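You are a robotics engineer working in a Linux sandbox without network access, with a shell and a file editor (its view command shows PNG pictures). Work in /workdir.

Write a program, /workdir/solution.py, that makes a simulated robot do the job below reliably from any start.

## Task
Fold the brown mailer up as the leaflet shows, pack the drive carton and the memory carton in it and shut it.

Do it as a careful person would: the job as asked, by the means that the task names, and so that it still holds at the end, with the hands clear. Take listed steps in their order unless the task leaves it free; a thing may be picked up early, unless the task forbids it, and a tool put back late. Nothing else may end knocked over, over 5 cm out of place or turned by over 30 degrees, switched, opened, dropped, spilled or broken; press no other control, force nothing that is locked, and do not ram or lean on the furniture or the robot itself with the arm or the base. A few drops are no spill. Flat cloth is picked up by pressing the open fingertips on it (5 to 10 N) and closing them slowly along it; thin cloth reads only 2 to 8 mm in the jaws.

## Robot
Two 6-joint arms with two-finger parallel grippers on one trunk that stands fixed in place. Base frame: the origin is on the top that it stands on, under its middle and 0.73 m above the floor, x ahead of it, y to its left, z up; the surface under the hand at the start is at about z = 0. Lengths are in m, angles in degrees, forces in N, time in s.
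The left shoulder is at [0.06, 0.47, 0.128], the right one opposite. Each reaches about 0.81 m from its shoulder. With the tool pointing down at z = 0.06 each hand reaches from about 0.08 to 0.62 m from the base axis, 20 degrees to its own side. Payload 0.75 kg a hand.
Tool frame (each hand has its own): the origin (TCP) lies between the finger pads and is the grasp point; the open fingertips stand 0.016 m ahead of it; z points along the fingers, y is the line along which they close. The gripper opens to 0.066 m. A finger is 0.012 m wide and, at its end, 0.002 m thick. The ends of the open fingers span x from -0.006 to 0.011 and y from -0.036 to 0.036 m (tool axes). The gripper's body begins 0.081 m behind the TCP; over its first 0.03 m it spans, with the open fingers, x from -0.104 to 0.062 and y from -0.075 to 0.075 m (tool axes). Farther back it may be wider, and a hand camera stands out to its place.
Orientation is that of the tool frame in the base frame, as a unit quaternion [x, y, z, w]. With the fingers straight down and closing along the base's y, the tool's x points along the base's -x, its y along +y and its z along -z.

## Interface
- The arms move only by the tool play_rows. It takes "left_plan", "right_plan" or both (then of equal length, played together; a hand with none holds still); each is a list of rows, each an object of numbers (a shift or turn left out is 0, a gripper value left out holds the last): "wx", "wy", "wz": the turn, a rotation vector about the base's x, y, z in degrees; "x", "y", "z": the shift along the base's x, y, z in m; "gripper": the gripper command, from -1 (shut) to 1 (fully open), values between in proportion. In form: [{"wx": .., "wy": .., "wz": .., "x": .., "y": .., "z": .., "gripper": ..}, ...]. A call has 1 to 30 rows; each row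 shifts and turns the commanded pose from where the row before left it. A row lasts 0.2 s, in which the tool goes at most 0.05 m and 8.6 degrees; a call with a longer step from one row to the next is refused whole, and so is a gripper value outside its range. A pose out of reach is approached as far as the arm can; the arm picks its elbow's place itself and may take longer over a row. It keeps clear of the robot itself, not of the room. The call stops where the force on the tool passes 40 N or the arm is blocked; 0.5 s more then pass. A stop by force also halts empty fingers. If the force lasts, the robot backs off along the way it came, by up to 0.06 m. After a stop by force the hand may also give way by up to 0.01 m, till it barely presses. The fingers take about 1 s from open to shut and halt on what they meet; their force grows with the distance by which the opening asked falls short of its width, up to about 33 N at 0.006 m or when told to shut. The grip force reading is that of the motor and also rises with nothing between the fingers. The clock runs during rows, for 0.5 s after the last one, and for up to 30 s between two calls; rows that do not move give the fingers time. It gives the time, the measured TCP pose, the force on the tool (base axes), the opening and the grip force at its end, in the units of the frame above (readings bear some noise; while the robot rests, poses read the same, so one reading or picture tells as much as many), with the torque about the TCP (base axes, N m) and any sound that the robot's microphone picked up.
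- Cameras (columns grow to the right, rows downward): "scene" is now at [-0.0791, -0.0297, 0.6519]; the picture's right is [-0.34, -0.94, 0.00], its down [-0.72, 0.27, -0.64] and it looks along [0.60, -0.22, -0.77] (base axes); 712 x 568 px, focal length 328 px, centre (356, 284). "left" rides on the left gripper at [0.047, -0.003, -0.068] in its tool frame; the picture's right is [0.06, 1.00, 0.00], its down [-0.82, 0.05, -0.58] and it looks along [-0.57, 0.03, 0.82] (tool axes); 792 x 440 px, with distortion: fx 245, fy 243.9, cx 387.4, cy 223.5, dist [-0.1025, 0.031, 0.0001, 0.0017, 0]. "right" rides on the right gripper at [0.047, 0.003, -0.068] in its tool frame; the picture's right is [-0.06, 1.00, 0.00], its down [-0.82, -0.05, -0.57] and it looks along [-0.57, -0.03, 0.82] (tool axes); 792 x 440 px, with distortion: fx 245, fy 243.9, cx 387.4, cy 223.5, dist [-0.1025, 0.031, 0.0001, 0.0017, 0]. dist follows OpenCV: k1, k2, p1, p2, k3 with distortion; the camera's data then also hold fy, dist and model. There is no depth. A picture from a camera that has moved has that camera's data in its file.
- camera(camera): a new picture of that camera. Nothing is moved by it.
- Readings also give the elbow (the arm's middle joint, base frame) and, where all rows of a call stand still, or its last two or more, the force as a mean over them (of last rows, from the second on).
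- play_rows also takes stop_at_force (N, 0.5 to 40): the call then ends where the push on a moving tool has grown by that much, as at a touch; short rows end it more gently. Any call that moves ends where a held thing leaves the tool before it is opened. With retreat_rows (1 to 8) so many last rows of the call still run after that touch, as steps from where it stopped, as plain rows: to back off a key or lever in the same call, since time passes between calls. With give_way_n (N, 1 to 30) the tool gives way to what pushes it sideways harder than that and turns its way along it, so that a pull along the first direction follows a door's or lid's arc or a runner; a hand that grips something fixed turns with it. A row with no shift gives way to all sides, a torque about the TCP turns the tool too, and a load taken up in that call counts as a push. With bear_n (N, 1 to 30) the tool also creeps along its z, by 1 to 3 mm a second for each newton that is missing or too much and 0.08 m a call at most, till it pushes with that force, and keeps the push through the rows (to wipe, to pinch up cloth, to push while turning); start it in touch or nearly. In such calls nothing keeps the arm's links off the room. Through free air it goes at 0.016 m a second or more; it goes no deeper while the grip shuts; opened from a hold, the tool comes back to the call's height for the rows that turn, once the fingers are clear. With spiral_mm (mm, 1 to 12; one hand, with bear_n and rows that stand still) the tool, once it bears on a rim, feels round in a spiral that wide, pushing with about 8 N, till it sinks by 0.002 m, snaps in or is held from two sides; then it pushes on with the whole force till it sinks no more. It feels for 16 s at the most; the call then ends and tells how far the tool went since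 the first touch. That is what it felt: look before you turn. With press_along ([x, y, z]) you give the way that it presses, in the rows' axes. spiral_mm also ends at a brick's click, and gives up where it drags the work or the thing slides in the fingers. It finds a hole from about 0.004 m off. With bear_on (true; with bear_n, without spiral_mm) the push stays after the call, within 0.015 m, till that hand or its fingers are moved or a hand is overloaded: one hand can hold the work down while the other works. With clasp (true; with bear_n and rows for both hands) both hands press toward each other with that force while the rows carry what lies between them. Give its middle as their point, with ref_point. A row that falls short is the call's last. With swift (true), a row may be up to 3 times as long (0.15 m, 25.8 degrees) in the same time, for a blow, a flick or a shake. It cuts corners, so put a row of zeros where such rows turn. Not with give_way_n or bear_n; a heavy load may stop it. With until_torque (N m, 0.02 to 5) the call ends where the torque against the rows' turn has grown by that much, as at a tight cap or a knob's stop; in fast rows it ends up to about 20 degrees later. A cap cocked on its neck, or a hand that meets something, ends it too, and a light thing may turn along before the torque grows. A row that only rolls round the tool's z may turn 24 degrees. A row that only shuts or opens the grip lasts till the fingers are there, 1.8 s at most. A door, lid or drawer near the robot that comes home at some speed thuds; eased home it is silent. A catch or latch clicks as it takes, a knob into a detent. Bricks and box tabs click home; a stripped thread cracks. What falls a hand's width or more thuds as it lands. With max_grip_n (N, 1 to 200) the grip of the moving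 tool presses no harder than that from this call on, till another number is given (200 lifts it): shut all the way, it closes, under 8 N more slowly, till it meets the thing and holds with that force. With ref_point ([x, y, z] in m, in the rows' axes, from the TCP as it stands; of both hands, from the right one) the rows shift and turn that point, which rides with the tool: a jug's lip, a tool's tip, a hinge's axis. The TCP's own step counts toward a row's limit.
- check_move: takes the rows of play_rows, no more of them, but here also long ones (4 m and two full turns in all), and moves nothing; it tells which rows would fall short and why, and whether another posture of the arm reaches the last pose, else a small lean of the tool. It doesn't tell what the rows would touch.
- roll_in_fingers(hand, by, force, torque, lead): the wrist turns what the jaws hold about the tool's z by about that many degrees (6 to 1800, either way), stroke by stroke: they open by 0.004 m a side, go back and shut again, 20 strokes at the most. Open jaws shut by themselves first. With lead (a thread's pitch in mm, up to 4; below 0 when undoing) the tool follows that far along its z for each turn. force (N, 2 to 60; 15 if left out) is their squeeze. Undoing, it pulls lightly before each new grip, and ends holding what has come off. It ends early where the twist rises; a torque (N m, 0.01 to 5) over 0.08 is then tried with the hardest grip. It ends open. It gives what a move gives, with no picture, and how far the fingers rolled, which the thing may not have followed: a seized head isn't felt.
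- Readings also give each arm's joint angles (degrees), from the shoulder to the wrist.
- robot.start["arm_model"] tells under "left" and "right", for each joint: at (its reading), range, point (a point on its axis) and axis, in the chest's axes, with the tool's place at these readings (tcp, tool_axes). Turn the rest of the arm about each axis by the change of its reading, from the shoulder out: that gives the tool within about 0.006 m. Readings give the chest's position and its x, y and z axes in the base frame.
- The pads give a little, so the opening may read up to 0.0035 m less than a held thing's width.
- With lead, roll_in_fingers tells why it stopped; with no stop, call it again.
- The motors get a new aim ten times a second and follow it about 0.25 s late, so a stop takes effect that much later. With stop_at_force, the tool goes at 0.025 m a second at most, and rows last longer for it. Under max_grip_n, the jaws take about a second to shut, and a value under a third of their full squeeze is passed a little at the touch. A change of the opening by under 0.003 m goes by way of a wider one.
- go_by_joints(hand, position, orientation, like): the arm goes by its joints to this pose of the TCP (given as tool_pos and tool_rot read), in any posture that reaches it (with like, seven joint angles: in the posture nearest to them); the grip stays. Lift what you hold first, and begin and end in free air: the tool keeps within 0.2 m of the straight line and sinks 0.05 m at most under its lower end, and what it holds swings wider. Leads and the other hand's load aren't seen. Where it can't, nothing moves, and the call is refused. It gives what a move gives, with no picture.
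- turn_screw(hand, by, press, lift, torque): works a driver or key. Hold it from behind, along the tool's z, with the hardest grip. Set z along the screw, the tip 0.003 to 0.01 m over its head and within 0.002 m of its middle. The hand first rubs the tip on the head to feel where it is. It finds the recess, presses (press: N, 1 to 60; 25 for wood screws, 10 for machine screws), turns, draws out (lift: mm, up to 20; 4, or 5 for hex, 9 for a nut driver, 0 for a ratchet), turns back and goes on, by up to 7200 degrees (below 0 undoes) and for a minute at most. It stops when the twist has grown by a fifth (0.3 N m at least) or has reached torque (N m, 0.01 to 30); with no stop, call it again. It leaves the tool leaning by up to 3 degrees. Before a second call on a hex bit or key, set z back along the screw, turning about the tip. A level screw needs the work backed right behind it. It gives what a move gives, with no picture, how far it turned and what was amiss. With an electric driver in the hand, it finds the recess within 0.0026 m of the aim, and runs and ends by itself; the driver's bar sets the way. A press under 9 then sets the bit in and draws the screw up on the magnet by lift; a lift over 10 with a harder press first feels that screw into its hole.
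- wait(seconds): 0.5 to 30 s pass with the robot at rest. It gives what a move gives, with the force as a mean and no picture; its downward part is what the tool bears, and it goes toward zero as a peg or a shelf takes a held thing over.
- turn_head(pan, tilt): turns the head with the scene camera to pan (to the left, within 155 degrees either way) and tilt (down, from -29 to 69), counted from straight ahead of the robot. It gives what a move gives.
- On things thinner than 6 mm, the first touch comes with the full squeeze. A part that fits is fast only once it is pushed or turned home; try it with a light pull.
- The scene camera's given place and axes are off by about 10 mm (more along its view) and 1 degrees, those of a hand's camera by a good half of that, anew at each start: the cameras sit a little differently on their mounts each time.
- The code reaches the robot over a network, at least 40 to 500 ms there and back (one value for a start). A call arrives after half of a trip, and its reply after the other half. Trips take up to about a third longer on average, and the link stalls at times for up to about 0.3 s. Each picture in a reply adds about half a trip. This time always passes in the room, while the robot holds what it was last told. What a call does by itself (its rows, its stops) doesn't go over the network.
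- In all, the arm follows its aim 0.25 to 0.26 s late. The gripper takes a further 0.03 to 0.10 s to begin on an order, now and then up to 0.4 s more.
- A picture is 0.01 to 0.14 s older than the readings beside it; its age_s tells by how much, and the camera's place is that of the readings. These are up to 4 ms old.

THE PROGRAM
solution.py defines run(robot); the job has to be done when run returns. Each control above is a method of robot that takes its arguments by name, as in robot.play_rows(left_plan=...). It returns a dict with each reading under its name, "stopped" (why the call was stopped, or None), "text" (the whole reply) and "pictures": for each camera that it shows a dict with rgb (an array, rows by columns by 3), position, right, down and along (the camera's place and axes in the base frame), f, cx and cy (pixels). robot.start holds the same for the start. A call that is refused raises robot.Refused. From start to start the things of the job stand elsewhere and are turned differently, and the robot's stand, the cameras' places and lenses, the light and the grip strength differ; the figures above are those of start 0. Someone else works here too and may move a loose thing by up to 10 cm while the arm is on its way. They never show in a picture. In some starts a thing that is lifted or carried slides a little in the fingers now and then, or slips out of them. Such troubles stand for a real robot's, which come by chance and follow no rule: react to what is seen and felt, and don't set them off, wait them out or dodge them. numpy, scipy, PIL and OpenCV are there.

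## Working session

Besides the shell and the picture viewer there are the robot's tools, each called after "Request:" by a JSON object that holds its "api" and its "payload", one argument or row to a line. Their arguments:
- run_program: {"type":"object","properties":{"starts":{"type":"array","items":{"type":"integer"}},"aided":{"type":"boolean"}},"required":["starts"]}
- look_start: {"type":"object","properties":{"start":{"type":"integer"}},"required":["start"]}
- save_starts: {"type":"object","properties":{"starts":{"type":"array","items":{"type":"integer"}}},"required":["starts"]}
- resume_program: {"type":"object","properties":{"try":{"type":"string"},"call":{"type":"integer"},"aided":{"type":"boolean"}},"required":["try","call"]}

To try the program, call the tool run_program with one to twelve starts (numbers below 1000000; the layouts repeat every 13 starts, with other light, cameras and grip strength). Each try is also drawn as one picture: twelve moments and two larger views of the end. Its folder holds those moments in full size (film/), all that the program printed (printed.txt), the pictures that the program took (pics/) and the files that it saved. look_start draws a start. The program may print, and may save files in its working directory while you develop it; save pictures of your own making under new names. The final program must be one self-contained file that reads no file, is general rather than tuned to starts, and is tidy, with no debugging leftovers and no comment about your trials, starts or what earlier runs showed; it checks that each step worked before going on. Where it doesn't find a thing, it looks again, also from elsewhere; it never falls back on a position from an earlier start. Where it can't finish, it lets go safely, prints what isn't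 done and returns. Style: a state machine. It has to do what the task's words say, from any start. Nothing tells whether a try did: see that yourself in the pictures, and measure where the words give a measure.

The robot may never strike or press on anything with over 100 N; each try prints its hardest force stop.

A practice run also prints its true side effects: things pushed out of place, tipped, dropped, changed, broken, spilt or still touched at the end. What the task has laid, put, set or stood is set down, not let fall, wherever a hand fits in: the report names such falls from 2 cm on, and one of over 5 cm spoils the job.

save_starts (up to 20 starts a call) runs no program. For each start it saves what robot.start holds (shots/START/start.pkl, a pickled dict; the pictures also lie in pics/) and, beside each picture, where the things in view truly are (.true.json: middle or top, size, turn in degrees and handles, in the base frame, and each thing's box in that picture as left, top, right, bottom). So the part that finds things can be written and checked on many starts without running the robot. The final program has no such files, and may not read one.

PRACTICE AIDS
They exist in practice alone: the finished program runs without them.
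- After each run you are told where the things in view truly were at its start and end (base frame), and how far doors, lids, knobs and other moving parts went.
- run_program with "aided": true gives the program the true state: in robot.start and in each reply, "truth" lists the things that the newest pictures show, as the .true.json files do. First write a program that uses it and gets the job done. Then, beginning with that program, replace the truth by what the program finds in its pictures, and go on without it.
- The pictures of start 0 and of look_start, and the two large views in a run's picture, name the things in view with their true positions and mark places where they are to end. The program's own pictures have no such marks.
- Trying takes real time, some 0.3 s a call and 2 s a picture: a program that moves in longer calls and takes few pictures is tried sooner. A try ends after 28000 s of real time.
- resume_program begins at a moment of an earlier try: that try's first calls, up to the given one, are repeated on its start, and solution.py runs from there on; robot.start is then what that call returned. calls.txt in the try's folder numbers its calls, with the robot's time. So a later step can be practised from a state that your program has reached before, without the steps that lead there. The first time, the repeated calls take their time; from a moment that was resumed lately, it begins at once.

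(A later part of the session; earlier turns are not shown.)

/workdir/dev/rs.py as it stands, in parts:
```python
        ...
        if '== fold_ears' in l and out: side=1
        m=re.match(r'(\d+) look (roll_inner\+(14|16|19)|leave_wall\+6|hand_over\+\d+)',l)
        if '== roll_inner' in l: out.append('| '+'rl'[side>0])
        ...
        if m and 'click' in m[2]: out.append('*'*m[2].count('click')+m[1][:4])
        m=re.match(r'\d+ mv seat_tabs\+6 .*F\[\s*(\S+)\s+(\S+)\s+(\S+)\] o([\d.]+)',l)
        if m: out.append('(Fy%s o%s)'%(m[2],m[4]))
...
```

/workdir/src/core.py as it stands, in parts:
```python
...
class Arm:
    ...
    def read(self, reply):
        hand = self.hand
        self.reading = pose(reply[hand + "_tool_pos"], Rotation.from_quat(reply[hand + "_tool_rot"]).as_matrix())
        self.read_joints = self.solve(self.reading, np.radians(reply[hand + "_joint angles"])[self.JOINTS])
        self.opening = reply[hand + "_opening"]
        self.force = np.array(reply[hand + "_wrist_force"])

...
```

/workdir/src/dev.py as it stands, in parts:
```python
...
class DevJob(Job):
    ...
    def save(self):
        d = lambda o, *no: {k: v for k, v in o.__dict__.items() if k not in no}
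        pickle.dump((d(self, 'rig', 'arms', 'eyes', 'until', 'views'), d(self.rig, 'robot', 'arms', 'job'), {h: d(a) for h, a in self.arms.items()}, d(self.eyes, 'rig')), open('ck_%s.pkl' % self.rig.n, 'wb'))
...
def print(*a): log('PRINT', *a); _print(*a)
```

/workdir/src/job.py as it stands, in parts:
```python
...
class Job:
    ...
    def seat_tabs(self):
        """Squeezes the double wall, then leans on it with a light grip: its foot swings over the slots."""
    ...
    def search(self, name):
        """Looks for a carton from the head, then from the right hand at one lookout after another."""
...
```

```bash
cd /workdir; for r in 104_start102 100_start71 101_start77 102_start82 101_start73 104_start103 104_start105 104_start106 104_start107; do echo "-- $r"; grep -m8 "mv roll_inner+1[78]\|roll_inner+19\|seat_tabs" runs/$r/log.txt | grep -v " L\[" | sed 's/  */ /g; s/\[ /[/g; s/seat_tabs/st/; s/roll_inner/ri/; s/^[0-9]* //; s/^mv //' | cut -c1-110; done
```

```text
-- 104_start102
ri+17 R[-12 -84 13] e[6 5 1] F[16 -1 10] o24.9
ri+18 R[-25 -99 25] e[-7 -4 -7] F[-4 27 -11] o11.7/5
look ri+19 fit 1.09 (428 61 y6.8 t91 l0 r-0) err [0 -3 0] [-2 0 -1] l.S=-7/0 r.top=70/78 r.in=110/100
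st+3 R[-25 -92 29] e[-7 -4 -5] F[0 15 -4] o8.6/33
st+4 R[-25 -92 30] e[-7 -4 -4] F[1 17 -7] o9.0/12
st+6 R[-27 -96 28] e[-2 1 -1] F[12 -11 10] o20.1
st+8 R[-35 -99 23] e[-11 -7 -7] F[-5 22 -6] o21.2
-- 100_start71
ri+17 R[-13 -85 10] e[5 4 -2] F[19 7 7] o25.1
ri+18 R[-26 -99 26] e[-8 -4 -6] F[-1 15 -9] o11.5/4
look ri+19 fit 1.02 (431 75 y12.6 t91 l0 r-1) err [0 -2 1] [-1 0 0] l.fe=36/45 l.S=-8/0 r.top=69/78 r.in=109/1
st+3 R[-28 -94 34] e[-9 -5 -4] F[0 10 -6] o8.9/33
st+4 R[-28 -94 34] e[-9 -5 -4] F[1 9 -5] o9.3/12
st+6 R[-30 -98 32] e[-1 0 -2] F[13 -13 13] o20.1
st+8 R[-43 -100 30] e[-15 -6 -4] F[-6 19 -9] o20.9
-- 101_start77
ri+17 R[-16 -84 13] e[2 4 1] F[8 -3 15] o26.6
ri+18 R[-18 -99 20] e[0 -5 -12] F[-3 26 -6] o13.6
look ri+19 fit 1.16 (420 60 y6.3 t91 l-0 r-0) err [-1 -3 0] [-1 0 0] l.S=-7/0 r.top=69/78 r.in=111/100
st+3 R[-18 -93 24] e[0 -4 -9] F[0 19 -4] o8.8/21
st+4 R[-18 -93 24] e[0 -4 -9] F[0 21 -3] o9.0/11
st+6 R[-19 -98 23] e[0 2 -2] F[8 -3 10] o22.8
st+8 R[-21 -98 18] e[-3 -5 -7] F[-2 21 2] o20.7
-- 102_start82
ri+17 R[-19 -88 12] e[-1 1 0] F[-5 16 7] o24.9
ri+18 R[-20 -101 21] e[-2 -6 -11] F[-9 23 -7] o11.7/5
look ri+19 fit 1.18 (426 62 y4.6 t90 l0 r1) err [0 -3 0] [-1 1 -1] l.S=-5/0 r.top=70/78 r.in=110/100
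st+3 R[-20 -94 25] e[-2 -6 -9] F[-2 16 -4] o8.3/31
st+4 R[-20 -94 25] e[-2 -6 -9] F[-2 19 -5] o8.9/11
st+6 R[-19 -99 24] e[1 2 -2] F[3 4 5] o20.7
st+8 R[-25 -101 16] e[-5 -6 -9] F[-10 22 -4] o21.0
-- 101_start73
ri+17 R[-21 -86 13] e[-3 3 1] F[11 18 1] o23.2
ri+18 R[-31 -101 25] e[-13 -6 -7] F[-4 27 -11] o11.1/6
look ri+19 fit 1.11 (423 54 y6.1 t91 l0 r0) err [0 -3 -2] [-2 0 -1] l.S=-7/0 r.top=69/78 r.in=111/100
st+3 R[-32 -92 27] e[-13 -6 -5] F[0 20 -5] o8.3/33
st+4 R[-32 -92 28] e[-13 -6 -5] F[0 21 -7] o9.4/12
st+6 R[-37 -97 26] e[-5 1 -2] F[12 2 8] o21.4
st+8 R[-49 -100 23] e[-17 -8 -5] F[-7 28 -6] o21.5
-- 104_start103
ri+17 R[-34 -89 12] e[-16 -1 0] F[7 -4 8] o24.3
ri+18 R[-36 -103 26] e[-18 -8 -6] F[-5 22 -12] o12.7
look ri+19 fit 1.16 (421 61 y8.4 t91 l-0 r-0) err [-1 -2 0] [-1 0 0] l.S=-6/0 r.top=70/78 r.in=110/100
st+3 R[-37 -94 26] e[-18 -7 -3] F[0 19 -7] o8.5/33
st+4 R[-37 -94 26] e[-18 -8 -3] F[1 21 -7] o8.9/12
!! st+6 ['heard: click, click']
st+6 R[-41 -98 25] e[-4 2 -2] F[15 -5 8] o23.0
st+8 R[-51 -99 25] e[-15 -6 -2] F[-2 21 -4] o21.0
-- 104_start105
ri+17 R[-14 -87 10] e[4 2 -2] F[10 14 -2] o24.1
ri+18 R[-20 -100 28] e[-2 -5 -4] F[-3 -10 4] o9.3/27
look ri+19 fit 1.13 (423 64 y8.1 t91 l1 r0) err [0 -1 0] [0 -1 0] r.top=70/78 r.in=110/100
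st+3 R[-17 -94 31] e[1 -5 -5] F[0 -3 4] o9.2/27
st+4 R[-17 -94 31] e[1 -5 -5] F[0 -2 3] o9.3/12
!! st+6 ['heard: click, click']
st+6 R[-18 -97 31] e[-1 1 0] F[9 -6 8] o20.7
st+8 R[-28 -99 27] e[-10 -5 -4] F[-6 18 -6] o20.5
-- 104_start106
ri+17 R[-15 -84 14] e[3 5 2] F[11 -1 14] o25.8
ri+18 R[-18 -100 23] e[0 -5 -9] F[-3 25 -9] o12.3
look ri+19 fit 1.16 (424 59 y6.5 t91 l1 r0) err [1 -2 -1] [-1 0 -1] l.S=-6/0 r.top=71/78 r.in=109/100
st+3 R[-18 -93 26] e[0 -5 -7] F[-1 24 -7] o8.8/22
st+4 R[-18 -93 26] e[0 -5 -6] F[-1 25 -6] o9.0/12
!! st+6 ['heard: click, click']
st+6 R[-19 -98 28] e[-1 2 0] F[8 -8 10] o21.0
st+8 R[-27 -101 20] e[-9 -8 -6] F[-7 23 -4] o22.1
-- 104_start107
ri+17 R[-18 -85 14] e[0 4 2] F[5 16 9] o24.5
ri+18 R[-18 -102 25] e[0 -7 -7] F[-6 14 0] o11.9/6
look ri+19 fit 1.12 (424 58 y6.7 t91 l0 r0) err [0 -1 0] [0 0 -1] r.top=72/78 r.in=108/100
st+3 R[-18 -94 25] e[0 -6 -5] F[0 22 -3] o8.7/32
st+4 R[-18 -94 26] e[0 -6 -5] F[0 18 -1] o9.3/12
!! st+6 ['heard: click, click']
st+6 R[-19 -98 25] e[0 3 -1] F[3 -5 9] o20.4
st+8 R[-22 -101 16] e[-3 -7 -9] F[-8 20 -4] o21.9
```

```bash
cd /workdir; python3 - <<'E'
from PIL import Image
import glob,re
def pic(run,n):
    # n-th call -> picture taken by it
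    C=[l.split() for l in open(f'runs/{run}/calls.txt')]
    k=sum(1 for c in C[:n] if c[3]=='camera')
    P=[p for p in sorted(glob.glob(f'runs/{run}/pics/*.png')) if not p.split('/')[-1].startswith('000')]
    return P[k-1]
L=open('runs/104_start102/log.txt').read().split('\n')
ns=[int(l.split()[0]) for l in L if re.match(r'\d+ look (roll_inner\+1[2469]|hand_over|leave_wall|set_down)',l)]
print(ns)
W=Image.new('RGB',(1600,1200))
for i,n in enumerate(ns[3:19]):
    W.paste(Image.open(pic('104_start102',n)).convert('RGB').crop((236,150,476,330)).resize((400,300),Image.LANCZOS),(400*(i%4),300*(i//4)))
W.save('/tmp/a.png')
E
```

```text
[125, 127, 130, 136, 150, 152, 183, 185, 187, 194, 200, 203, 218, 220, 222, 225, 231, 234, 239]
```

View /tmp/a.png

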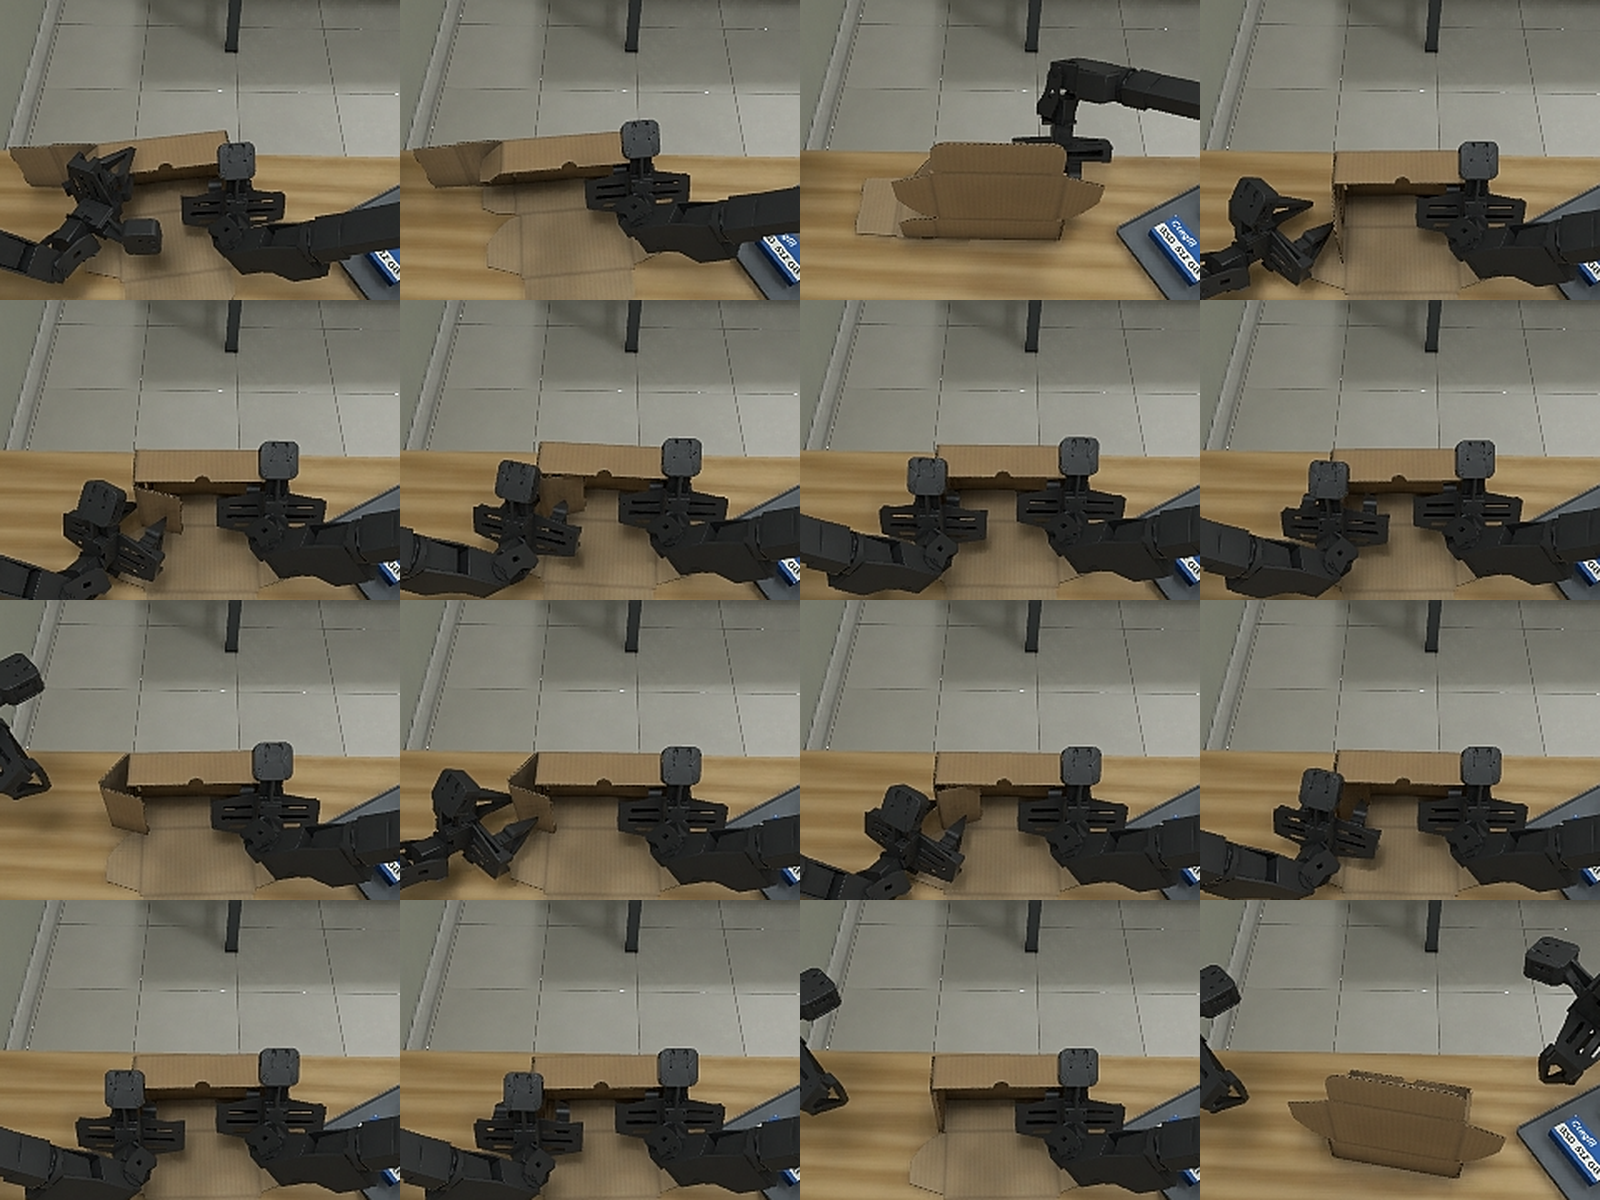

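```bash
cd /workdir; cat > dev/st.py <<'E'
import glob,re,pickle,numpy as np,sys
rows=[]
for d in sorted(sum((glob.glob('/workdir/runs/%s*'%p) for p in sys.argv[1:]),[])):
    try: L=open(d+'/log.txt').read().split('\n')
    except: continue
    cur=None
    for l in L:
        m=re.match(r'\d+ mv seat_tabs\+(\d+) ([LR])\[(.*?)\] e\[(.*?)\] F\[(.*?)\] o([\d.]+)(?:/(\d+))?',l)
        if m:
            v=dict(p=np.array(m[3].split(),float),e=np.array(m[4].split(),float),F=np.array(m[5].split(),float),o=float(m[6]),g=float(m[7] or 0))
            if m[1]=='3': cur=dict(run=d.split('/')[-1],side=m[2],click=0); rows.append(cur)
            if cur is not None: cur[m[1]]=v
        if cur is not None and re.search(r'!! seat_tabs.*click',l): cur['click']=1
for side in 'RL':
    R=[r for r in rows if r['side']==side and '6' in r]
    f=lambda r:[r['4']['p'][0],r['4']['p'][2],r['6']['p'][2]-r['4']['p'][2],r['6']['p'][0]-r['4']['p'][0],r['3']['o'],r['3']['g'],r['4']['o'],r['4']['g'],r['6']['o'],r['4']['F'][1],r['4']['F'][2],r['6']['F'][1],r['6']['F'][2]]
    A=np.array([f(r) for r in R]); c=np.array([r['click'] for r in R])>0
    np.set_printoptions(precision=1,suppress=True,linewidth=200)
    print(side,c.sum(),len(c),'x z dz dx o3 g3 o4 g4 o6 Fy4 Fz4 Fy6 Fz6'); print('click',A[c].mean(0)); print('sd   ',A[c].std(0)); print('none ',A[~c].mean(0))
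    for r,a in zip(R,A):
        if not r['click']: print('  ',r['run'],a)
E
python3 dev/st.py 097 098 099 100 101 102 104
```

```text
R 51 61 x z dz dx o3 g3 o4 g4 o6 Fy4 Fz4 Fy6 Fz6
click [-25.5  29.4  -0.7  -1.5   8.6  29.4   9.1  11.4  20.3  15.7  -5.8  -6.5   8. ]
sd    [6.2 3.9 1.3 1.3 0.3 4.4 0.3 0.7 1.  5.6 2.3 4.6 2.1]
none  [-23.9  30.   -1.3  -1.5   8.7  29.1   9.2  11.3  20.6  14.5  -4.8  -7.6   9.4]
   097_start42 [-17.   28.   -3.    0.    8.9  33.    9.2  12.   21.1  15.   -4.  -15.   10. ]
   098_start46 [-27.   34.   -1.   -2.    8.7  30.    9.4  10.   20.9   6.   -3.  -10.    9. ]
   098_start55 [-18.   27.    1.    0.    8.6  21.    9.   11.   19.8  13.   -4.   -7.   11. ]
   099_start53 [-28.   36.    0.   -2.    8.8  32.    9.4  11.   19.1   8.   -3.  -12.    8. ]
   099_start58 [-26.   34.   -2.   -2.    8.7  24.    9.5  11.   20.   16.   -7.  -11.   10. ]
   100_start71 [-28.   34.   -2.   -2.    8.9  33.    9.3  12.   20.1   9.   -5.  -13.   13. ]
   101_start73 [-32.   28.   -2.   -5.    8.3  33.    9.4  12.   21.4  21.   -7.    2.    8. ]
   101_start77 [-18.   24.   -1.   -1.    8.8  21.    9.   11.   22.8  21.   -3.   -3.   10. ]
   102_start82 [-20.   25.   -1.    1.    8.3  31.    8.9  11.   20.7  19.   -5.    4.    5. ]
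   104_start102 [-25.   30.   -2.   -2.    8.6  33.    9.   12.   20.1  17.   -7.  -11.   10. ]
L 48 70 x z dz dx o3 g3 o4 g4 o6 Fy4 Fz4 Fy6 Fz6
click [-17.   22.1   2.9   2.4   8.5  28.    8.9  12.6  16.1  -9.5  -1.6   9.8   6.3]
sd    [2.3 5.8 2.1 2.4 0.3 4.7 0.3 3.7 1.7 8.  1.8 6.7 1.4]
none  [-17.9  17.9   3.6   2.1   8.8  27.2   9.2  11.7  14.6  -7.7  -2.3   9.6   4.5]
   097_start42 [-18.   23.    4.    1.    8.3  33.    9.   11.   15.7 -10.   -2.    6.    6. ]
   097_start45 [-14.   19.    5.    6.    8.5  24.    8.5  24.   14.3  -5.   -2.   13.    5. ]
   097_start54 [-16.    8.    3.    3.    8.5  30.    9.3  10.   13.    0.   -1.    5.    4. ]
   098_start46 [-17.   22.    1.    2.    8.4  29.    9.1  10.   17.2 -15.   -1.    8.    6. ]
   098_start52 [-18.   10.    4.    2.    9.1  31.    9.5  11.   12.7 -17.   -4.   -2.    3. ]
   098_start53 [-18.    7.    7.    4.    9.2  32.    9.3  11.   11.4 -18.   -3.    7.    2. ]
   098_start55 [-19.   19.    4.    1.    8.6  18.    8.9  11.   16.5  -6.   -7.   11.    2. ]
   098_start55 [-18.   25.    4.    1.    9.7  18.   10.   11.   17.1   7.   -3.   11.    5. ]
   098_start55 [-20.   30.    1.    3.    8.9  21.    8.8  11.   15.3 -10.   -1.   16.    4. ]
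   098_start55 [-20.   28.    3.    4.    9.3  21.    9.6  12.   14.9  -8.   -1.   13.    2. ]
   098_start55 [-16.   22.    2.    3.    8.4  21.    9.   11.   17.2  10.   -3.   16.    5. ]
   099_start58 [-15.    7.    5.    2.    8.8  24.    9.2  10.   16.1  -7.   -2.    7.    7. ]
   100_start65 [-18.   16.    6.    2.    9.7  27.    9.9  12.   13.4 -22.   -3.    6.    5. ]
   100_start66 [-18.   18.    3.    2.    8.4  24.    8.7  11.   16.7 -19.   -3.    6.    6. ]
   100_start71 [-15.   11.    2.    0.    8.5  32.    9.2  12.   13.6   9.    2.    9.    5. ]
   101_start75 [-16.   22.    3.    5.    9.2  21.    9.5  11.   12.7  -8.   -3.    6.    5. ]
   102_start82 [-20.   24.    3.   -1.    8.7  31.    8.9  11.   15.1 -12.   -2.   14.    4. ]
   102_start86 [-19.    8.    7.    1.    9.2  30.    9.6  11.   11.5 -10.   -3.    5.    2. ]
   102_start90 [-18.   11.   -1.    0.    8.8  33.    9.4  12.   13.9  -4.   -2.    9.    7. ]
   104_start102 [-22.   29.    4.    1.    8.2  33.    9.1  12.   14.4   1.   -1.   29.    6. ]
   104_start102 [-21.   25.    6.    1.    8.7  33.    8.8  11.   14.3 -13.   -3.   10.    3. ]
   104_start104 [-17.    9.    3.    3.    8.4  33.    9.5  12.   14.2 -12.   -3.    7.    5. ]
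```

```bash
cd /workdir && cmp solution.py dev/final_103.py && echo same && wc -l solution.py src/*.py && cat dev/final.sh && cat dev/x.sh
```

```text
same
  1574 solution.py
   106 src/blank.py
   262 src/core.py
   136 src/dev.py
   812 src/job.py
   390 src/see.py
   185 src/stage.py
   155 src/stage_old.py
  3620 total
#!/bin/bash
cd /workdir; cat src/core.py src/blank.py src/see.py src/job.py > solution.py; printf '\n\ndef run(robot):\n    Job(robot).run()\n' >> solution.py; python3 -m py_compile solution.py
#!/bin/bash
# x.sh "args of go()"
cd /workdir; cat src/core.py src/blank.py src/see.py src/job.py src/dev.py > solution.py; printf '\n\ndef run(robot):\n    go(robot, %s)\n' "$1" >> solution.py; python3 -m py_compile solution.py
```

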